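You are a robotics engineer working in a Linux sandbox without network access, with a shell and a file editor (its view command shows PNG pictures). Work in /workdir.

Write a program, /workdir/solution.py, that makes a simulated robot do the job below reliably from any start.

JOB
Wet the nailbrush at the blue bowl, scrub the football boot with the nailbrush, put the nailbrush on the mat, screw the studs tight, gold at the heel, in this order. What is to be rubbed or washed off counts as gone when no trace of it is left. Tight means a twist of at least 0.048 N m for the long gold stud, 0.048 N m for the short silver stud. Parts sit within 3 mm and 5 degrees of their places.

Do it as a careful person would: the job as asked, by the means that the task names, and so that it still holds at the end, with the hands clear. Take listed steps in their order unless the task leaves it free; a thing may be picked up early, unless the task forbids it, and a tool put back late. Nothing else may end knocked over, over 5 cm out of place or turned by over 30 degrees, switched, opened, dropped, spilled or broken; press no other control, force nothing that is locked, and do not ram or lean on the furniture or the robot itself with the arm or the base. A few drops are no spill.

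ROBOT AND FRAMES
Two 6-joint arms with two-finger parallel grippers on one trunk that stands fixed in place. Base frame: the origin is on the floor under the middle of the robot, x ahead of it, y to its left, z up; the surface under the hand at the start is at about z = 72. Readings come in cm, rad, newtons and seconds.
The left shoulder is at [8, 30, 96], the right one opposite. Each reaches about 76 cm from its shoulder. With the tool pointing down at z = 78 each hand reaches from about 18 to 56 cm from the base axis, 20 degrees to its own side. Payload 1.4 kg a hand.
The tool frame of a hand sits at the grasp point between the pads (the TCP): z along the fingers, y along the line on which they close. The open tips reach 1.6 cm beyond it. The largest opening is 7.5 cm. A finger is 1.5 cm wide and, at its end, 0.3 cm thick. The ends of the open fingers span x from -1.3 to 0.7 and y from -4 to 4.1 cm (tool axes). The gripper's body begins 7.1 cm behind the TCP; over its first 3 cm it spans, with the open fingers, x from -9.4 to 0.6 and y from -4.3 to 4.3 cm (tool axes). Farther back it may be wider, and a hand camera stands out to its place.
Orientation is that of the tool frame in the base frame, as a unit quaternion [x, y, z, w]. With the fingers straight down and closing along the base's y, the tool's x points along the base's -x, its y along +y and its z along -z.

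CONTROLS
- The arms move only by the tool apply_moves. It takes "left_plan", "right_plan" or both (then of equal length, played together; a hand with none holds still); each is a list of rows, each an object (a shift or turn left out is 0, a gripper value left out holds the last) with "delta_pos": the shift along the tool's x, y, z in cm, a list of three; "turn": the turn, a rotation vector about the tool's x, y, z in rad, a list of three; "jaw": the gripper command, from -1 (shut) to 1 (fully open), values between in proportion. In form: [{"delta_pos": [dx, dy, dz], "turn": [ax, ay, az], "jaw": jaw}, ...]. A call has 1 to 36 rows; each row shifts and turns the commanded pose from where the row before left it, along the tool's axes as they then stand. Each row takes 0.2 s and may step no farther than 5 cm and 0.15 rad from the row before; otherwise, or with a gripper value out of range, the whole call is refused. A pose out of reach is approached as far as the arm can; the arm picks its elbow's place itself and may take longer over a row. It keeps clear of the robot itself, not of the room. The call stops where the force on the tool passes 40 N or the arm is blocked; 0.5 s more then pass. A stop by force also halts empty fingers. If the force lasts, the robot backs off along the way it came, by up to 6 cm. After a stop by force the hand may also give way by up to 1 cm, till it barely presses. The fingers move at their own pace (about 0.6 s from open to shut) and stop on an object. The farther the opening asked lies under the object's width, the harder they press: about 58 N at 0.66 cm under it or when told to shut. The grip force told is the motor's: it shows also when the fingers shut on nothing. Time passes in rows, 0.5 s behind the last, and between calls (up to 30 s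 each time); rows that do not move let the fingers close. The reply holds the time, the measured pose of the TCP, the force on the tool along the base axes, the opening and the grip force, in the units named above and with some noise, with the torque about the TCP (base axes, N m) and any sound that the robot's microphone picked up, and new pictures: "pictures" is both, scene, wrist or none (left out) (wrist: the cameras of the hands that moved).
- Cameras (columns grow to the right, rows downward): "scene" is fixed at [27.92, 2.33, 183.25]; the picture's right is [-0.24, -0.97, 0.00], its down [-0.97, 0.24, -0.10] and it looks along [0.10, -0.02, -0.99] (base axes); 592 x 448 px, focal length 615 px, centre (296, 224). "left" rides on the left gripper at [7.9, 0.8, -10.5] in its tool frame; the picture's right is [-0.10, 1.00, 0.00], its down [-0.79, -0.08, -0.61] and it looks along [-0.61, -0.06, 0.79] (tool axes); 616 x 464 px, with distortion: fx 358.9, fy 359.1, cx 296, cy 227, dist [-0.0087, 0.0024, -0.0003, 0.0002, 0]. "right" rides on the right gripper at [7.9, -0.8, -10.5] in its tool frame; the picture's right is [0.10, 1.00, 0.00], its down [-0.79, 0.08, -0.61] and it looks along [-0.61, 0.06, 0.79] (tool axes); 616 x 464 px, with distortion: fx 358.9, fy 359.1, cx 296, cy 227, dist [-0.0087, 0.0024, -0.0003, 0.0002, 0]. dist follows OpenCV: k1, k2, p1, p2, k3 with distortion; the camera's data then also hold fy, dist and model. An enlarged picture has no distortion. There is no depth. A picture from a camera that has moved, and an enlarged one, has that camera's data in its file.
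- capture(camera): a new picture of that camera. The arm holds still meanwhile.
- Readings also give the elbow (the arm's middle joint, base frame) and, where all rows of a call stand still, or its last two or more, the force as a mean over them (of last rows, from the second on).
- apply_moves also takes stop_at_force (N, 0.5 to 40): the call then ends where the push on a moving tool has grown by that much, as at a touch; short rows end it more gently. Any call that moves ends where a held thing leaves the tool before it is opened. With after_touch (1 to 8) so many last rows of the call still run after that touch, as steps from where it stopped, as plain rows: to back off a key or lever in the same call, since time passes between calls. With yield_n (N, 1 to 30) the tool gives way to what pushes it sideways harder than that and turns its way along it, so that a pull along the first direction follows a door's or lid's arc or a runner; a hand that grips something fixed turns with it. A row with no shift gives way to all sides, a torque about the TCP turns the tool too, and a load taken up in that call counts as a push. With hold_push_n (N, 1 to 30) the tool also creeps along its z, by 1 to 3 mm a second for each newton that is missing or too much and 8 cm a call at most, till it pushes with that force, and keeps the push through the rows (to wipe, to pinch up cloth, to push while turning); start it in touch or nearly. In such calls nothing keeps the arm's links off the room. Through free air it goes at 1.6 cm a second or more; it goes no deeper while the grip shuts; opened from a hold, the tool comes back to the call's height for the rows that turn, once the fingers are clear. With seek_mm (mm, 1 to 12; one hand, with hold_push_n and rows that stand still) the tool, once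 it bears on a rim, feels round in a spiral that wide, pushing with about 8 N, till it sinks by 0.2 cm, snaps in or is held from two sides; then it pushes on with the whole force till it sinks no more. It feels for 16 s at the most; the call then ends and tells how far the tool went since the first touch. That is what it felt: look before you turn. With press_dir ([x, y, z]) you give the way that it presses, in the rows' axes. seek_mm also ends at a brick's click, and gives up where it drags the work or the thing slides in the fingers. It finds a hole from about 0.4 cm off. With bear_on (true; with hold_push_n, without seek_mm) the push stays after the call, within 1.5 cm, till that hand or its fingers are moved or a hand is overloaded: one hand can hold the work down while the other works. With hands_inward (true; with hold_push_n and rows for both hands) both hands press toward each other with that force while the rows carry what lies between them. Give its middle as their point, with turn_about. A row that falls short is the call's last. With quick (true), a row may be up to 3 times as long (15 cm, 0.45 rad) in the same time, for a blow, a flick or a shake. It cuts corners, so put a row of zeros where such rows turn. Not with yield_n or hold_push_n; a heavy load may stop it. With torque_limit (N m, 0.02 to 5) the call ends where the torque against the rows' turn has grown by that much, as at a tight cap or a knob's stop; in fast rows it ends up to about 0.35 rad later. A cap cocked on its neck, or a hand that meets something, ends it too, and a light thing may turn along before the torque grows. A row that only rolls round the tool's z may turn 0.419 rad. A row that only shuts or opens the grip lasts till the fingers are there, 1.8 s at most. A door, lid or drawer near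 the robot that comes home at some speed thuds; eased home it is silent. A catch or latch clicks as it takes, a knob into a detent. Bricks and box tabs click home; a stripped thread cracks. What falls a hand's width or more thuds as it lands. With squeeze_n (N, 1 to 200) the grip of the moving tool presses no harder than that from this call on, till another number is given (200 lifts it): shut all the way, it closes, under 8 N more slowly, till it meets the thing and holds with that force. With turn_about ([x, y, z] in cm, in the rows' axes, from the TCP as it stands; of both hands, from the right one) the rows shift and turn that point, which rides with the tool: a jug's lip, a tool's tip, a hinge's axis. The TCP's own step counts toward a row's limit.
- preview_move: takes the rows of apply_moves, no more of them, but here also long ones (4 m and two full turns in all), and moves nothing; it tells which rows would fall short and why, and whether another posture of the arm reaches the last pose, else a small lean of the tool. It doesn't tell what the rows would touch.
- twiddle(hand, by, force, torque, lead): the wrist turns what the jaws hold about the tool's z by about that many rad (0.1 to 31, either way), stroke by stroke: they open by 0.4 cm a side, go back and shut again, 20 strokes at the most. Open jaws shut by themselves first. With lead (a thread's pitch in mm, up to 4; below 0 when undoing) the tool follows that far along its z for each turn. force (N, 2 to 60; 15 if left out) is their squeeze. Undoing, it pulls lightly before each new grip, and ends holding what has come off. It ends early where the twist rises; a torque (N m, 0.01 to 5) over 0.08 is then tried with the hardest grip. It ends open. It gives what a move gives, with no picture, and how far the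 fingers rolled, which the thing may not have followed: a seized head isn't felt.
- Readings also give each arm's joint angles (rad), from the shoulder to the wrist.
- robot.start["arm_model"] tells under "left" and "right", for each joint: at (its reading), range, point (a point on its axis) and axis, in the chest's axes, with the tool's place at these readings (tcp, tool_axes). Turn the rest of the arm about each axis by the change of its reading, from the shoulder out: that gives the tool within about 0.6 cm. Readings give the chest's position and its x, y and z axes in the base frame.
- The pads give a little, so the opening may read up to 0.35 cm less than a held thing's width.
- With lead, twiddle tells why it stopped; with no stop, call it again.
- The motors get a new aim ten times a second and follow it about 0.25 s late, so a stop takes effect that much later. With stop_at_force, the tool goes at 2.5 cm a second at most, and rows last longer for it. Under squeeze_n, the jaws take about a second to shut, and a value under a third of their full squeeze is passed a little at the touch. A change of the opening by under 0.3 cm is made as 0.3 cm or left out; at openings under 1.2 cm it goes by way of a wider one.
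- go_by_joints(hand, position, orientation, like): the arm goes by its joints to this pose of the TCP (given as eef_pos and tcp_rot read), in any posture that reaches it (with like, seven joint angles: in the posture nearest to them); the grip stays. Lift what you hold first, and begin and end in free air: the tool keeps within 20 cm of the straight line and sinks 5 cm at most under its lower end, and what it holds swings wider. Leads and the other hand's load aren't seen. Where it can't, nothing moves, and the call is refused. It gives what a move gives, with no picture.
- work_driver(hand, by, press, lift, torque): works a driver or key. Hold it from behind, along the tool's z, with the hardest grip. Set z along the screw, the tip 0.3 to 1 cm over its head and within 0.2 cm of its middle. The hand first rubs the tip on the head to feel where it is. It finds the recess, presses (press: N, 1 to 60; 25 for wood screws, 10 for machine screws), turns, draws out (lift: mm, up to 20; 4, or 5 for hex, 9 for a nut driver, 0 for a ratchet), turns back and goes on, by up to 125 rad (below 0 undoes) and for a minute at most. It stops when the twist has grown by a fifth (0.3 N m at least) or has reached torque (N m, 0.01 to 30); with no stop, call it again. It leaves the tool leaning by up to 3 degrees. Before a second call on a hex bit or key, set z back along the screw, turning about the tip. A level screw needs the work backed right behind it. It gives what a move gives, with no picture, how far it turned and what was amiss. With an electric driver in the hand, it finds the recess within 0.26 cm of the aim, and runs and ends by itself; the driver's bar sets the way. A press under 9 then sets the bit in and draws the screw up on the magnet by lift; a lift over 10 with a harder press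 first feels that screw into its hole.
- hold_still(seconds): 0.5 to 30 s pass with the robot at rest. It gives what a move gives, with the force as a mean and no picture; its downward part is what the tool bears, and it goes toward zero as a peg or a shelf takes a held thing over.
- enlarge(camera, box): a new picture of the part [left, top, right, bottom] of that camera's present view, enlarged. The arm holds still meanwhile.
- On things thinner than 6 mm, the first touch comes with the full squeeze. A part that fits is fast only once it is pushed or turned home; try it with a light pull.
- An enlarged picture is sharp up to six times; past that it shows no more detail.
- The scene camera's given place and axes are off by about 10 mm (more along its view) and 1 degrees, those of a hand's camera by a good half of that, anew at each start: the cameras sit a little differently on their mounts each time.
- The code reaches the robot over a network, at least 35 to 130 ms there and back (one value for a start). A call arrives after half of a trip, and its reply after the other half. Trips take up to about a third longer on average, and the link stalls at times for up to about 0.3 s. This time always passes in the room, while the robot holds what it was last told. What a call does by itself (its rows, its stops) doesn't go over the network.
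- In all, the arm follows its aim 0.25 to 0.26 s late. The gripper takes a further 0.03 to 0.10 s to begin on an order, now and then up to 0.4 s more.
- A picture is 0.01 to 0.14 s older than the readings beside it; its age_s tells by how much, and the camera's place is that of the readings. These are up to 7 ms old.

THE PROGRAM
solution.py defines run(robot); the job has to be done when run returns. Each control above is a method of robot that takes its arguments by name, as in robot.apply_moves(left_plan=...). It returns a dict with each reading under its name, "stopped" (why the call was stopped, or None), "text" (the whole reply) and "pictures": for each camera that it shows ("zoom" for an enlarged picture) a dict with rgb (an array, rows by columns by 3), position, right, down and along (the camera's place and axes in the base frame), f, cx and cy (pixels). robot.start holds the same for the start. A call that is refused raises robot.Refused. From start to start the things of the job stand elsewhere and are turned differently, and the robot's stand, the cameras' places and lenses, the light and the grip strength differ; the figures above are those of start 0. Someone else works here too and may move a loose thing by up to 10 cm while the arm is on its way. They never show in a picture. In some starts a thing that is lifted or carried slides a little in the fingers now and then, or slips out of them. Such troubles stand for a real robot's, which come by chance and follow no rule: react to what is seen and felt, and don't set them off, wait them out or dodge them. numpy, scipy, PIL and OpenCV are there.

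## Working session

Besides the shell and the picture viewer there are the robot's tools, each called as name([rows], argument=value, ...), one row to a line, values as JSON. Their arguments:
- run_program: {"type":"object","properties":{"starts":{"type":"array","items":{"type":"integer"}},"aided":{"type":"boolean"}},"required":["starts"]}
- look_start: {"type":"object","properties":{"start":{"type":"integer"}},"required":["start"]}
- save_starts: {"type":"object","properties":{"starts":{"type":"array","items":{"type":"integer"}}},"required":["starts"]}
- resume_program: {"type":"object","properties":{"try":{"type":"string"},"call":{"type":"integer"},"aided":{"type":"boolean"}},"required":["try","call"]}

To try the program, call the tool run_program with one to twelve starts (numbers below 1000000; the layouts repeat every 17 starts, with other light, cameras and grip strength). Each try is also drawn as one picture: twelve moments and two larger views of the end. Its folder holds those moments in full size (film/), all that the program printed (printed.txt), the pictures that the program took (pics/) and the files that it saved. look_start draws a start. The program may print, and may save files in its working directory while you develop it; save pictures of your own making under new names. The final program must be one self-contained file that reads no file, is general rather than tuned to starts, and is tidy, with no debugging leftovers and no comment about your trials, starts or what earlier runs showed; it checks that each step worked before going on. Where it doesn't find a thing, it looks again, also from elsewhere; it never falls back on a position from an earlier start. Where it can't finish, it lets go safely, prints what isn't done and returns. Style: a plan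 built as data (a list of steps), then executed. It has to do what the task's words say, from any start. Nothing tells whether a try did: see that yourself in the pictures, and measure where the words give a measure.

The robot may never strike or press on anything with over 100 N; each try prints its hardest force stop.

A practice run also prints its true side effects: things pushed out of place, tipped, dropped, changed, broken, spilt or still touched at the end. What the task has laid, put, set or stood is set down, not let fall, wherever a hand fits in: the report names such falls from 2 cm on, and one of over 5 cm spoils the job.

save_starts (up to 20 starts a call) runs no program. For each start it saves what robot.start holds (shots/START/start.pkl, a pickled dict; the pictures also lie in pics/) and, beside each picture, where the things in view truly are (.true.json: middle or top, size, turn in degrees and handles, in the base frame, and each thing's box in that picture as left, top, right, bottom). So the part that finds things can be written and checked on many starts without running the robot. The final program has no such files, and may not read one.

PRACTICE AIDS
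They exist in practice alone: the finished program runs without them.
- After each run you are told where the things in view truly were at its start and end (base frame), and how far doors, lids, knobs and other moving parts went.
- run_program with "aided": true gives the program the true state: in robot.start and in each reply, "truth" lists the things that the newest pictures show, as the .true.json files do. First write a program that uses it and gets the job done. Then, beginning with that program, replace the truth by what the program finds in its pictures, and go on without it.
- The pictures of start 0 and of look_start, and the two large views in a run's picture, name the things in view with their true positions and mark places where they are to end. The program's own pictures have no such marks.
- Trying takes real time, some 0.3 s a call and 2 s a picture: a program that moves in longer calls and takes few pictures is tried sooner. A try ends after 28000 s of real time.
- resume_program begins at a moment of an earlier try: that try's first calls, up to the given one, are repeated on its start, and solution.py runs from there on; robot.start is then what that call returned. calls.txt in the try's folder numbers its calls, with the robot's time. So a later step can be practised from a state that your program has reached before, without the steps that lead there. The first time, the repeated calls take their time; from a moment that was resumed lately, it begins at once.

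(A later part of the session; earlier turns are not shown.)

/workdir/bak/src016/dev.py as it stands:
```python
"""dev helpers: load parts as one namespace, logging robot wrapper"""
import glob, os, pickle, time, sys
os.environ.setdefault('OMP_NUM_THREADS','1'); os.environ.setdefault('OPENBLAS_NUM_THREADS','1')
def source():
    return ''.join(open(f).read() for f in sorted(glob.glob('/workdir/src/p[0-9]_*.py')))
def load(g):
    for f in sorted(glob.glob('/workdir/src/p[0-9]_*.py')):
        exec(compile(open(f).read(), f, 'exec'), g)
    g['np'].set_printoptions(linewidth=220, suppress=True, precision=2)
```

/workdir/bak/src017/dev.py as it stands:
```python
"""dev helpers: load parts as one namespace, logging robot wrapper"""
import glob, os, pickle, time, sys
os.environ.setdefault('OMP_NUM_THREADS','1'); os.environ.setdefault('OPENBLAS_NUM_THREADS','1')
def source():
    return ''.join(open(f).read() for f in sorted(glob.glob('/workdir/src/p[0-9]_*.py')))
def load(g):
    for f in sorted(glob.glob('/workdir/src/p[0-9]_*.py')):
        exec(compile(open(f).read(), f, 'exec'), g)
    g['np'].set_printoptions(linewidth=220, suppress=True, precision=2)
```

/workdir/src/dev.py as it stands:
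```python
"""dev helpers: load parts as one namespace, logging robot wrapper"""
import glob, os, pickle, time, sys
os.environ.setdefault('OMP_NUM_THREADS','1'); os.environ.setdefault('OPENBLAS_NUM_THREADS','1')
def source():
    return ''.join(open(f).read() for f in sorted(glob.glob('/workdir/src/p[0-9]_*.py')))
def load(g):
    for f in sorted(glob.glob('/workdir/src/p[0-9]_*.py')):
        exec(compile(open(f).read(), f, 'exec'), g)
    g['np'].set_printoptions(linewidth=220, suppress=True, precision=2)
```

View /workdir/runs/017_start1/film.png

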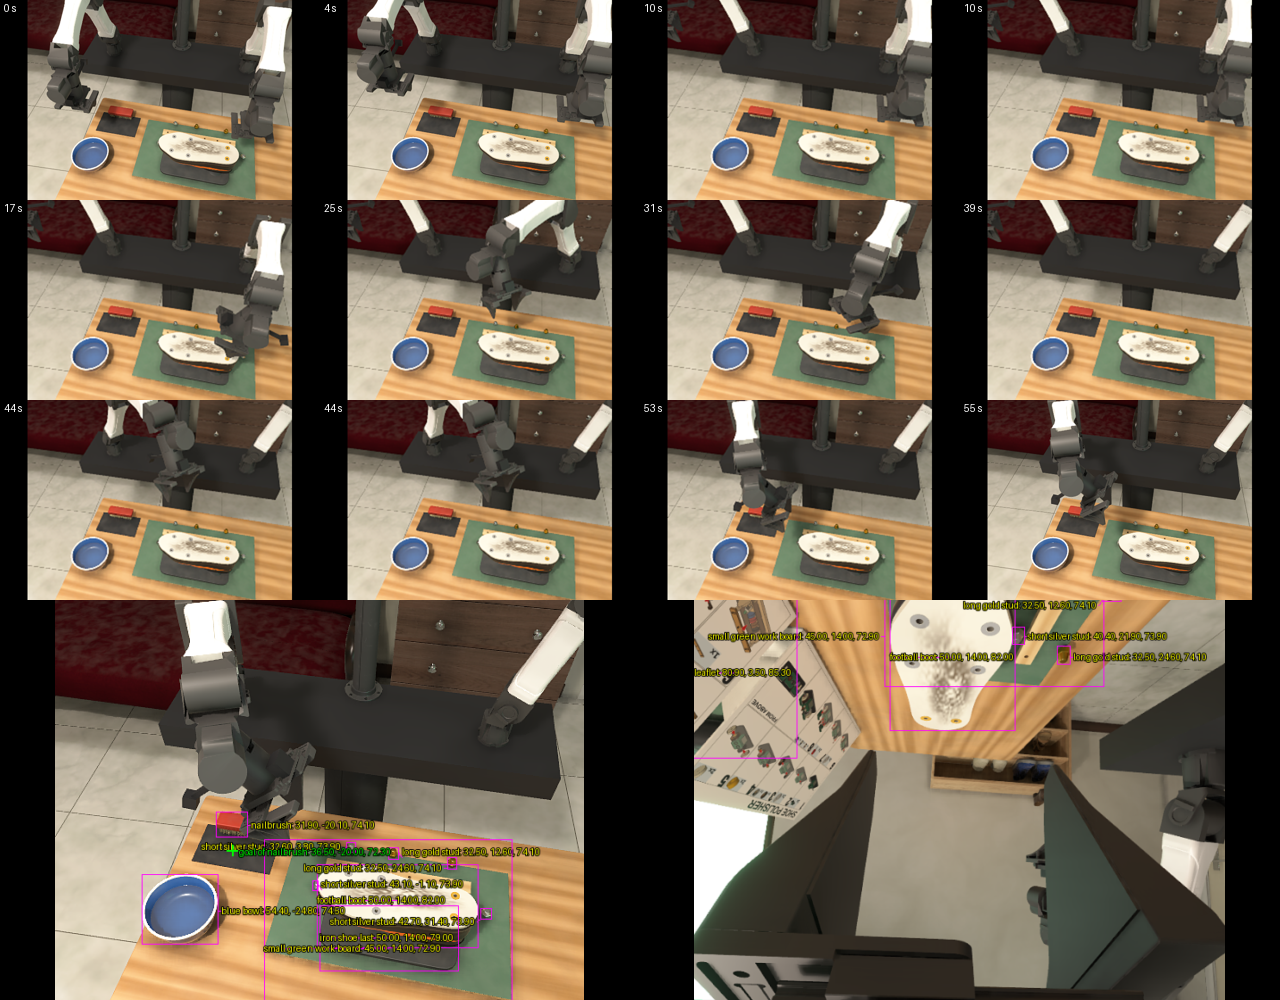

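```bash
cd /workdir; cat runs/012_start1/solution.py; grep -n "" runs/012_start1/log.txt | sed -n 9,75p | cut -c1-210
```

```text
import sys; sys.path.insert(0,'/workdir/src')
import dev,pickle,time; dev.load(globals()); exec(open('/workdir/src/exp.py').read())
def run(robot):
    T=robot.start['truth']; b=near(T,0,'boot')['centre']; spy(robot)
    sc=Scene(); boot=sc.boot=sc.board=Boot([b[0],b[1],86.4],0)
    L=Arm(robot,'left'); quick_cal(L,boot,False)
    n=startno(); kind,sock,force,tl={1:('silver',3,10,None),18:('silver',4,10,.06),35:('gold',0,10,.15),52:('gold',1,8,None)}[n]
    lean=45*DEG; G=GRIP
    stud=Stud('silver',[32.6,3.8,73.4],spin(UP,-57*DEG)) if kind=='silver' else Stud('gold',[32.5,24.6,73.4],spin(UP,5*DEG))
    def grasp(s): 
        R=attitude(heading(s.R[:,0]),lean); return s.middle-R@G,R
    L.jaw=-.2
    p,R=grasp(stud); sc.travel(L,(p+[0,0,2.6],R)); L.resync(); L.relax(); stud,_=watch(L,stud,.9)
    L.line(grasp(stud),step=.7); L.settle(grasp(stud),G,tries=3); L.relax()
    for i in range(5):
        stud,_=watch(L,stud); h=stud.seen_from(L.pose()).middle-G
        if abs(h[1])<.035 and np.linalg.norm(h)<.15: break
        L.settle(grasp(stud),G,(.12,.025,.12),L.pose()[1],tries=3); L.relax(); say('centre',L,G,stud.middle)
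    L.set_opening(0,rest=9,squeeze_n=6); L.set_opening(0,rest=3,squeeze_n=40); say('firm',L,G,stud.middle)
    if L.opening<1: return
    held=stud.seen_from(L.pose())
    p,R=L.pose(); L.line((p+[0,0,3],R),step=1); held=watch(L,held.carried(L.pose()))[0].seen_from(L.pose())
    k=boot.sockets[sock]+WASHER_TOP*UP
    lo,hi=swing(sc,L,k,lambda y:upright(held,k,y),2.0); log('swing',lo/DEG,hi/DEG); hi=min(hi,(lo+hi)/2+1); lo=max(lo,hi-2)
    sc.travel(L,upright(held,k+4.5*UP,hi)); L.relax()
    w=find_washer(Sketch(L.zoom(k,3),k),k); log('washer %.2f'%w.score,w.p-k); k=w.p
    for attempt in range(4):
        L.line(upright(held,k+.3*UP,hi),step=.7); L.relax()
        for i in range(4):
            s,sk=watch(L,held.carried(L.pose())); held=s.seen_from(L.pose())
            w=find_washer(Sketch(sk.view,k,sk.solids+[s.solid()]),k); ray=unit(k-sk.view.p); d=w.p-k
            k=k+d-ray*(d@ray); log('washer %.2f'%w.score,d,'tip',s.tip-k)
            if np.linalg.norm((s.tip-k)[:2])<.07: break
            L.settle(upright(held,k+.25*UP,hi),held.tip,(.04,.04,.15),tries=4); L.relax()
        L.follow([upright(held,k+d*UP,hi) for d in (.05,-.1,-.25,-.4,-.4)]); say('down',L,held.tip,k)
        L.follow(arc(lambda y:upright(held,k-.35*UP,y),hi,lo,.1)); say('first',L,held.tip,k)
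        L.follow([upright(held,k+d*UP,lo) for d in (.1,.3,.5,.7)],rest=2); say('lift',L,held.tip,k)
        s,sk=watch(L,held.carried(L.pose()),.9,16*DEG); held=s.seen_from(L.pose())
        w=find_washer(Sketch(sk.view,k,sk.solids+[s.solid()]),k); log('washer %.2f'%w.score,w.p-k,'tip',s.tip-w.p)
        if s.tip[2]-k[2]<.15: log('ENGAGED'); break
        ray=unit(k-sk.view.p); d=w.p-k; k=k+d-ray*(d@ray)
        L.follow(arc(lambda y:upright(held,k+.8*UP,y),lo,hi))
    else: print('never'); return
    total=(hi-lo)/DEG
    L.relax(); L.set_opening(3.0,rest=3); s,_=watch(L,s,.6)
    if s.tilt>8*DEG: print('not engaged'); return
    z=.4
    def turnpose(yaw,z,lean=50*DEG):
        R=attitude(yaw,lean); return k+[0,0,max(z+.425,.6)]-R@G,R
    lo,hi=swing(sc,L,k,lambda y:turnpose(y,0),3.0); log('swing',lo/DEG,hi/DEG); hi=min(hi,(lo+hi)/2+1.6); lo=max(lo,hi-3.2)
    def cycle(s,force,span,hold=False,tag='',**opt):
        y1=hi-(hi-heading(s.R[:,0]))%(np.pi/3); now=hand_heading(L.pose()[1]); span=min(span,y1-lo)
        if hold: y1=now+wrap(y1-now-.3,np.pi/3)+.3
        poses=arc(lambda y:turnpose(y,z+.2),now,y1)+[turnpose(y1,z)]; nb=len(poses)
        poses+=[turnpose(y1,z)]*(6 if force>=8 else 10)
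        L.follow(poses,rest=0,jaws=[-.2]*nb+[-1]*(len(poses)-nb),squeeze_n=force)
        if hold: say('shut',L,G,k)
        L.follow(arc(lambda y:turnpose(y,z-.03),y1,y1-span,.05 if hold else .135),rest=3 if hold else 1,**opt); say(tag+' span %.0f'%(span/DEG),L,G,k)
        if hold: watch(L,s,.6)
        L.jaw=-.2; L.relax(2)
        return watch(L,s.placed(s.p,spin(UP,hand_heading(L.pose()[1]))) if not hold else s,.6)[0]
    last=TR['t']['yaw']; stuck=0
    for st in range(26):
        s=cycle(s,force if total<1850 else 5,180*DEG if total<1700 else 50*DEG,tag='stroke%d'%st,**({'torque_limit':tl} if tl and (st<2 or total>1700) else {})); z=np.clip(s.p[2]-k[2],0,.5); k[:2]+=.5*(s.p-k)[:2]
        d=(last-TR['t']['yaw']+20)%360-20; last=TR['t']['yaw']; total+=d; log('  height %.3f turned %d total %d'%(s.p[2]-k[2],d,total))
        if total>1850 and d<35: break
    for F in (5,8,8,12,12,16,24,36,58,58):
        s=Stud(kind,k,spin(UP,TR['t']['yaw']*DEG)); z=0
        s=cycle(s,F,30*DEG,True,'F%d'%F)
        d=(last-TR['t']['yaw']+20)%360-20; last=TR['t']['yaw']; total+=d; log('  F',F,'turned %d total %d'%(d,total))
    p,R=L.pose(); L.line((p+[0,0,2.5],R))
9:  see 5 s 0.53 mid [47.03 11.09 87.61] tilt 0.7 yaw 31.8 in [0.35 0.   1.25] truth [47.1 11.2 87.6] -148/0
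10:washer 0.37 [-0.12 -0.05  0.04] tip [ 0.03 -0.03  0.18]
11:down t46 at [-0.06 -0.05 -0.09] yaw 32.5 open 1.59 grip 32.6 F [-0.5  -0.51  5.14] M [-0.14, 0.11, 0.01]  
12:first t51 at [-0.06 -0.1  -0.22] yaw -81.0 open 1.59 grip 32.5 F [-6.   0.1  0.5] M [0.05, 0.17, 0.05]  
13:lift t52 at [-0.08 -0.05 -0.25] yaw -82.4 open 1.59 grip 33.2 F [-2.42 -2.97 -9.43] M [-0.16, 0.08, 0.04]  
14:  see 6 s 0.54 mid [46.93 10.99 87.17] tilt 0.4 yaw -83.0 in [ 0.32 -0.01  1.3 ] truth [47.1 11.2 87.3] 97/0
15:washer 0.30 [-0.08 -0.09 -0.19] tip [ 0.01 -0.03 -0.07]
16:ENGAGED
17:  see 7 s 0.52 mid [46.89 10.95 87.11] tilt 0.3 yaw -83.1 in [0.32 0.   1.31] truth [47.1 11.2 87.3] 97/0
18:swing -109.7545858103406 60.2454141896594
19:stroke0 span 147 t67 at [-0.42 -0.43  0.45] yaw -109.9 open 1.63 grip 9.1 F [-8.3 -0.9 -1.6] M [-0.04, 0.07, 0.06]  
20:  see 8 s 0.43 mid [46.69 11.   87.17] tilt 1.2 yaw -110.6 in [ 0.27 -0.    0.92] truth [47.1 11.2 87.3] -51/0
21:  height 0.240 turned 148 total 262
22:stroke1 span 119 t80 at [-0.21 -0.24  0.44] yaw -109.8 open 1.62 grip 11.8 F [-8.8 -0.4  0.6] M [-0.03, 0.03, 0.02]  
23:  see 9 s 0.41 mid [46.75 11.17 87.16] tilt 1.3 yaw -110.6 in [0.25 0.05 1.03] truth [47.1 11.2 87.3] -111/0
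24:  height 0.231 turned 60 total 322
25:stroke2 span 119 t92 at [-0.09 -0.08  0.45] yaw -109.5 open 1.83 grip 5.9 F [-7.6  0.2 -1.1] M [-0.03, 0.03, 0.06]  
26:  see 10 s 0.34 mid [46.83 11.17 87.17] tilt 0.7 yaw -109.8 in [0.24 0.06 0.98] truth [47.1 11.2 87.3] 175/0
27:  height 0.241 turned 74 total 396
28:stroke3 span 120 t104 at [-0.07 -0.03  0.45] yaw -109.1 open 1.86 grip 7.5 F [-7.8  0.2 -0.5] M [-0.06, 0.02, 0.07]  
29:  see 11 s 0.32 mid [46.99 11.39 87.2 ] tilt 1.4 yaw -111.9 in [0.37 0.12 0.97] truth [47.1 11.2 87.3] 110/0
30:  height 0.265 turned 65 total 461
31:stroke4 span 118 t116 at [-0.22 -0.29  0.43] yaw -109.4 open 1.63 grip 13.0 F [-7.9 -0.9 -0.8] M [-0.02, 0.01, 0.06]  
32:  see 12 s 0.50 mid [46.68 10.99 87.09] tilt 0.3 yaw -109.6 in [0.11 0.03 1.21] truth [47.1 11.2 87.2] 10/0
33:  height 0.165 turned 100 total 561
34:stroke5 span 120 t128 at [-0.04  0.04  0.38] yaw -109.2 open 1.84 grip 13.0 F [-7.   0.6 -1.8] M [-0.05, 0.05, 0.05]  
35:  see 13 s 0.37 mid [46.5  10.32 86.96] tilt 4.1 yaw -118.2 in [-0.36  0.17  1.94] truth [47.1 11.2 87.2] -73/0
36:  height 0.027 turned 83 total 644
37:stroke6 span 112 t139 at [0.11 0.51 0.36] yaw -109.0 open 1.63 grip 10.3 F [-7.7  0.9 -0.5] M [0.0, 0.08, 0.04]  
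38:  see 14 s 0.40 mid [46.62 10.95 86.96] tilt 5.5 yaw -110.9 in [-0.08 -0.06  1.54] truth [47.1 11.2 87.2] -169/0
39:  height 0.034 turned 96 total 740
40:stroke7 span 119 t151 at [0.17 0.55 0.37] yaw -109.0 open 1.65 grip 8.3 F [-7.1 -0.4  0. ] M [0.0, 0.05, 0.05]  
41:  see 15 s 0.41 mid [46.66 11.04 86.94] tilt 5.5 yaw -111.2 in [-0.15  0.01  1.63] truth [47.1 11.2 87.2] 131/0
42:  height 0.012 turned 60 total 800
43:stroke8 span 119 t163 at [0.21 0.6  0.36] yaw -108.7 open 1.66 grip 7.5 F [-5.5  0.8 -0.2] M [-0.04, 0.04, 0.06]  
44:  see 16 s 0.43 mid [46.73 11.03 87.  ] tilt 1.3 yaw -109.3 in [-0.26  0.08  1.65] truth [47.1 11.2 87.2] 72/0
45:  height 0.073 turned 59 total 859
46:stroke9 span 120 t175 at [0.14 0.43 0.34] yaw -108.8 open 1.63 grip 10.3 F [-6.8  0.2 -0.8] M [-0.01, 0.05, 0.07]  
47:  see 17 s 0.47 mid [46.73 11.   87.02] tilt 0.2 yaw -109.7 in [-0.15  0.18  1.48] truth [47.1 11.2 87.2] 11/0
48:  height 0.087 turned 61 total 920
49:stroke10 span 120 t186 at [0.14 0.51 0.38] yaw -108.7 open 1.63 grip 10.7 F [-6.8  1.5  0.6] M [-0.01, 0.07, 0.04]  
50:  see 18 s 0.41 mid [46.68 10.97 86.9 ] tilt 5.6 yaw -110.7 in [-0.2   0.09  1.72] truth [47.1 11.2 87.1] -48/0
51:  height -0.031 turned 59 total 979
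52:stroke11 span 119 t198 at [-1.27 -0.11  0.37] yaw -109.3 open 0.00 grip 8.5 F [-8.4 -0.3 -1.8] M [-0.08, 0.01, 0.05]  
53:  see 19 s 0.47 mid [46.76 10.82 86.99] tilt 0.7 yaw -117.5 in [0.29 2.87 0.75] truth [47.1 11.2 87.2] 3/0
54:  height 0.065 turned 309 total 1288
55:stroke12 span 112 t211 at [-1.38 -0.    0.44] yaw -109.3 open 0.00 grip 19.0 F [-10.3   0.7  -1.3] M [-0.04, 0.02, 0.02]  
56:  see 20 s 0.41 mid [46.84 10.94 86.98] tilt 0.3 yaw -99.5 in [0.39 2.99 0.69] truth [47.1 11.2 87.2] 21/0
57:  height 0.055 turned -18 total 1270
58:stroke13 span 130 t224 at [-1.55 -0.32  0.41] yaw -109.4 open 0.00 grip 20.2 F [-9.5 -0.2 -1.3] M [-0.09, 0.01, 0.06]  
59:  see 21 s 0.52 mid [46.83 10.92 87.03] tilt 0.7 yaw -117.8 in [0.67 2.96 0.3 ] truth [47.1 11.2 87.2] 62/0
60:  height 0.096 turned 319 total 1589
61:stroke14 span 112 t236 at [-1.4  -0.18  0.4 ] yaw -109.1 open 0.00 grip 17.1 F [-7.7  0.3 -0.6] M [-0.05, 0.02, 0.04]  
62:  see 22 s 0.49 mid [46.8  10.84 87.  ] tilt 0.6 yaw -116.5 in [0.39 2.91 0.63] truth [47.1 11.2 87.2] 64/0
63:  height 0.073 turned -2 total 1587
64:stroke15 span 113 t248 at [-1.31  0.05  0.34] yaw -109.0 open 0.00 grip 18.4 F [-9.5  1.2 -0.9] M [-0.07, -0.01, 0.08]  
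65:  see 23 s 0.46 mid [46.85 10.91 87.03] tilt 0.6 yaw -117.0 in [0.25 2.87 0.79] truth [47.1 11.2 87.2] 63/0
66:  height 0.098 turned 1 total 1588
67:stroke16 span 113 t261 at [-1.34 -0.07  0.39] yaw -109.4 open 0.00 grip 18.5 F [-9.5  0.2 -0.7] M [-0.02, 0.04, 0.04]  
68:  see 24 s 0.43 mid [46.8  10.8  87.01] tilt 0.9 yaw -117.1 in [0.28 2.87 0.79] truth [47.1 11.2 87.2] 63/0
69:  height 0.081 turned 0 total 1588
70:stroke17 span 113 t273 at [-1.58 -0.24  0.37] yaw -109.3 open 0.00 grip 17.3 F [-9.6  0.   0.1] M [-0.08, 0.01, 0.04]  
71:  see 25 s 0.25 mid [46.27 11.14 87.12] tilt 6.0 yaw -116.0 in [0.61 2.4  0.24] truth [47.1 11.2 87.2] 104/0
72:  height 0.191 turned 319 total 1907
73:stroke18 span 50 t285 at [-0.71 -0.41  0.43] yaw -46.3 open 0.00 grip 18.0 F [-6.9  0.8  0.1] M [-0.04, -0.05, 0.03]  
74:  see 26 s 0.30 mid [46.5  11.17 87.09] tilt 6.6 yaw -43.3 in [0.21 2.41 0.97] truth [47.2 11.2 87.2] 108/0
75:  height 0.160 turned -4 total 1903
```

```bash
cd /workdir; for n in 18; do grep "swing\|^stroke\|height\|^F[0-9]\|  F " runs/012_start$n/log.txt | cut -c1-150 | awk '/^stroke|^F/{printf "%s ", $0; next}{print}' | sed 's/  */ /g' | head -36; done; grep -h "^cal\|^calib" runs/012_start18/log.txt | tail -1 | cut -c1-200
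```

```text
swing -97.84176176156116 47.15823823843884
swing -102.891676797101 47.108323202899015
stroke0 span 139 t68 at [0.29 0.21 0.64] yaw 27.6 open 1.64 grip 13.1 F [-4.3 4.6 -2. ] M [0.02, 0.01, -0.07] stopped in row 4 (left hand): the torqu height 0.412 turned 8 total 122
stroke1 span 128 t80 at [-0.16 -0.4 0.57] yaw -101.1 open 1.64 grip 10.2 F [-9.3 -1.8 -2.3] M [0.08, 0.06, 0.06] height 0.418 turned 130 total 252
stroke2 span 121 t92 at [-0.05 -0.29 0.8 ] yaw -100.3 open 1.67 grip 7.3 F [-9.4 -1.5 -2.5] M [0.05, -0.02, 0.06] height 0.405 turned 119 total 371
stroke3 span 122 t104 at [ 0.01 -0.08 0.61] yaw -100.3 open 1.64 grip 10.1 F [-9.2 -1.4 0. ] M [0.1, 0.02, 0.05] height 0.368 turned 120 total 491
stroke4 span 122 t116 at [-0.03 -0.18 0.51] yaw -100.2 open 1.64 grip 11.6 F [-9.9 -1. -2.2] M [0.09, 0.05, 0.01] height 0.332 turned 120 total 611
stroke5 span 122 t128 at [-0.01 -0.1 0.54] yaw -100.5 open 1.64 grip 10.7 F [-8.7 -1. -2.5] M [0.08, 0.04, 0.07] height 0.311 turned 120 total 731
stroke6 span 122 t140 at [-0.05 -0.28 0.51] yaw -100.5 open 1.64 grip 10.8 F [-7.7 -1.5 -2.5] M [0.04, 0.04, 0.05] height 0.272 turned 120 total 851
stroke7 span 122 t152 at [-0.04 -0.25 0.51] yaw -100.6 open 1.64 grip 11.7 F [-8.4 -0.7 -2.5] M [0.05, 0.05, 0.08] height 0.271 turned 121 total 972
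stroke8 span 121 t164 at [-0.02 -0.13 0.57] yaw -100.1 open 1.64 grip 11.8 F [-8.9 -1.3 -1.9] M [0.08, 0.06, 0.06] height 0.233 turned 119 total 1091
stroke9 span 122 t176 at [-0.03 -0.16 0.52] yaw -100.6 open 1.67 grip 6.6 F [-8.4 -1.5 -1.4] M [0.04, 0.05, 0.03] height 0.214 turned 120 total 1211
stroke10 span 122 t188 at [-0.03 -0.2 0.52] yaw -100.4 open 1.64 grip 8.9 F [-9.4 -1.6 -3.5] M [0.06, 0.07, 0.01] height 0.178 turned 121 total 1332
stroke11 span 122 t200 at [-0.05 -0.23 0.53] yaw -100.9 open 1.64 grip 11.5 F [-9.4 -0.2 -2.3] M [0.02, 0.05, 0.05] height 0.129 turned 119 total 1451
stroke12 span 122 t212 at [-0.07 -0.28 0.51] yaw -100.6 open 1.64 grip 9.6 F [-8.4 -1.4 -2.8] M [0.04, 0.04, 0.07] height 0.116 turned 121 total 1572
stroke13 span 121 t224 at [-0.07 -0.3 0.51] yaw -100.4 open 1.64 grip 10.0 F [-8.3 -1.6 -2.1] M [0.05, 0.01, 0.06] height 0.079 turned 120 total 1692
stroke14 span 122 t236 at [-0.09 -0.35 0.56] yaw -101.2 open 1.67 grip 5.6 F [-9.9 -1.5 -2. ] M [0.0, -0.02, 0.05] height 0.063 turned 119 total 1811
stroke15 span 50 t248 at [ 0.18 -0.14 0.57] yaw -29.6 open 1.64 grip 9.7 F [ 6.8 -5. -2. ] M [-0.06, 0.04, 0.06] height 0.127 turned 50 total 1861
stroke16 span 50 t259 at [ 0.4 -0.04 0.65] yaw -17.7 open 1.67 grip 5.6 F [ 7.8 -5.3 -3.4] M [0.02, 0.08, 0.07] height 0.138 turned 47 total 1908
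stroke17 span 50 t270 at [0.65 0.07 0.72] yaw -5.8 open 1.64 grip 6.3 F [ 8. -4.9 -3.6] M [0.03, -0.01, 0.06] height 0.096 turned 48 total 1956
stroke18 span 50 t278 at [ 0.21 -0.05 0.88] yaw -53.8 open 1.64 grip 6.8 F [-3.9 -0.5 -2.7] M [-0.02, -0.03, 0.11] height 0.093 turned 48 total 2004
stroke19 span 50 t289 at [0.11 0.16 0.61] yaw -41.9 open 1.67 grip 7.1 F [-2.7 0.1 -2.2] M [-0.11, -0.03, 0.12] height 0.091 turned 48 total 2052
stroke20 span 50 t298 at [0.14 0.18 0.7 ] yaw -0.9 open 1.67 grip 7.6 F [-2.3 3.1 -1. ] M [0.0, -0.02, -0.05] stopped in row 4 (left hand): the torqu height 0.118 turned 17 total 2069
F5 span 30 t306 at [-0.06 0.22 0.92] yaw -26.5 open 1.86 grip 5.8 F [ 4.03 -2.95 -0.79] M [0.08, 0.1, 0.06] F 5 turned 0 total 2069
F8 span 30 t316 at [-0.01 0.2 0.89] yaw -26.6 open 1.86 grip 11.1 F [ 4.01 -3.1 -1.32] M [0.07, 0.08, 0.1] F 8 turned 0 total 2069
F8 span 30 t325 at [-0.09 0.24 0.95] yaw -26.7 open 1.86 grip 10.9 F [ 4.17 -3.37 -0.49] M [0.02, 0.09, 0.05] F 8 turned 0 total 2069
F12 span 30 t333 at [-0.16 0.27 0.9 ] yaw -26.6 open 1.83 grip 15.9 F [ 2.5 -2.62 0.18] M [-0.04, 0.02, 0.15] F 12 turned 0 total 2069
F12 span 30 t342 at [-0.12 0.28 0.83] yaw -26.3 open 1.83 grip 14.8 F [ 4.47 -3.54 -0.48] M [0.0, 0.1, 0.18] F 12 turned 0 total 2069
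F16 span 30 t351 at [-0.08 0.24 0.99] yaw -26.4 open 1.83 grip 18.1 F [ 1.96 -2.63 0.49] M [-0.05, -0.04, 0.15] F 16 turned 0 total 2069
F24 span 30 t360 at [-0.18 0.29 0.76] yaw -25.7 open 1.83 grip 25.5 F [ 2.97 -3.64 -0.06] M [0.03, 0.09, 0.32] F 24 turned 0 total 2069
F36 span 30 t368 at [-0.13 0.28 0.93] yaw -25.9 open 1.80 grip 35.8 F [ 2.46 -3.42 -0.02] M [-0.03, 0.09, 0.31] F 36 turned 0 total 2069
F58 span 30 t377 at [-0.16 0.26 0.79] yaw -24.0 open 1.77 grip 56.0 F [ 3.73 -4.61 0.08] M [-0.09, 0.24, 0.71] F 58 turned 0 total 2069
F58 span 30 t385 at [-0.1 0.27 0.87] yaw -24.3 open 1.80 grip 55.8 F [ 2.9 -4.42 0.01] M [-0.11, 0.13, 0.68] F 58 turned 0 total 2069
```

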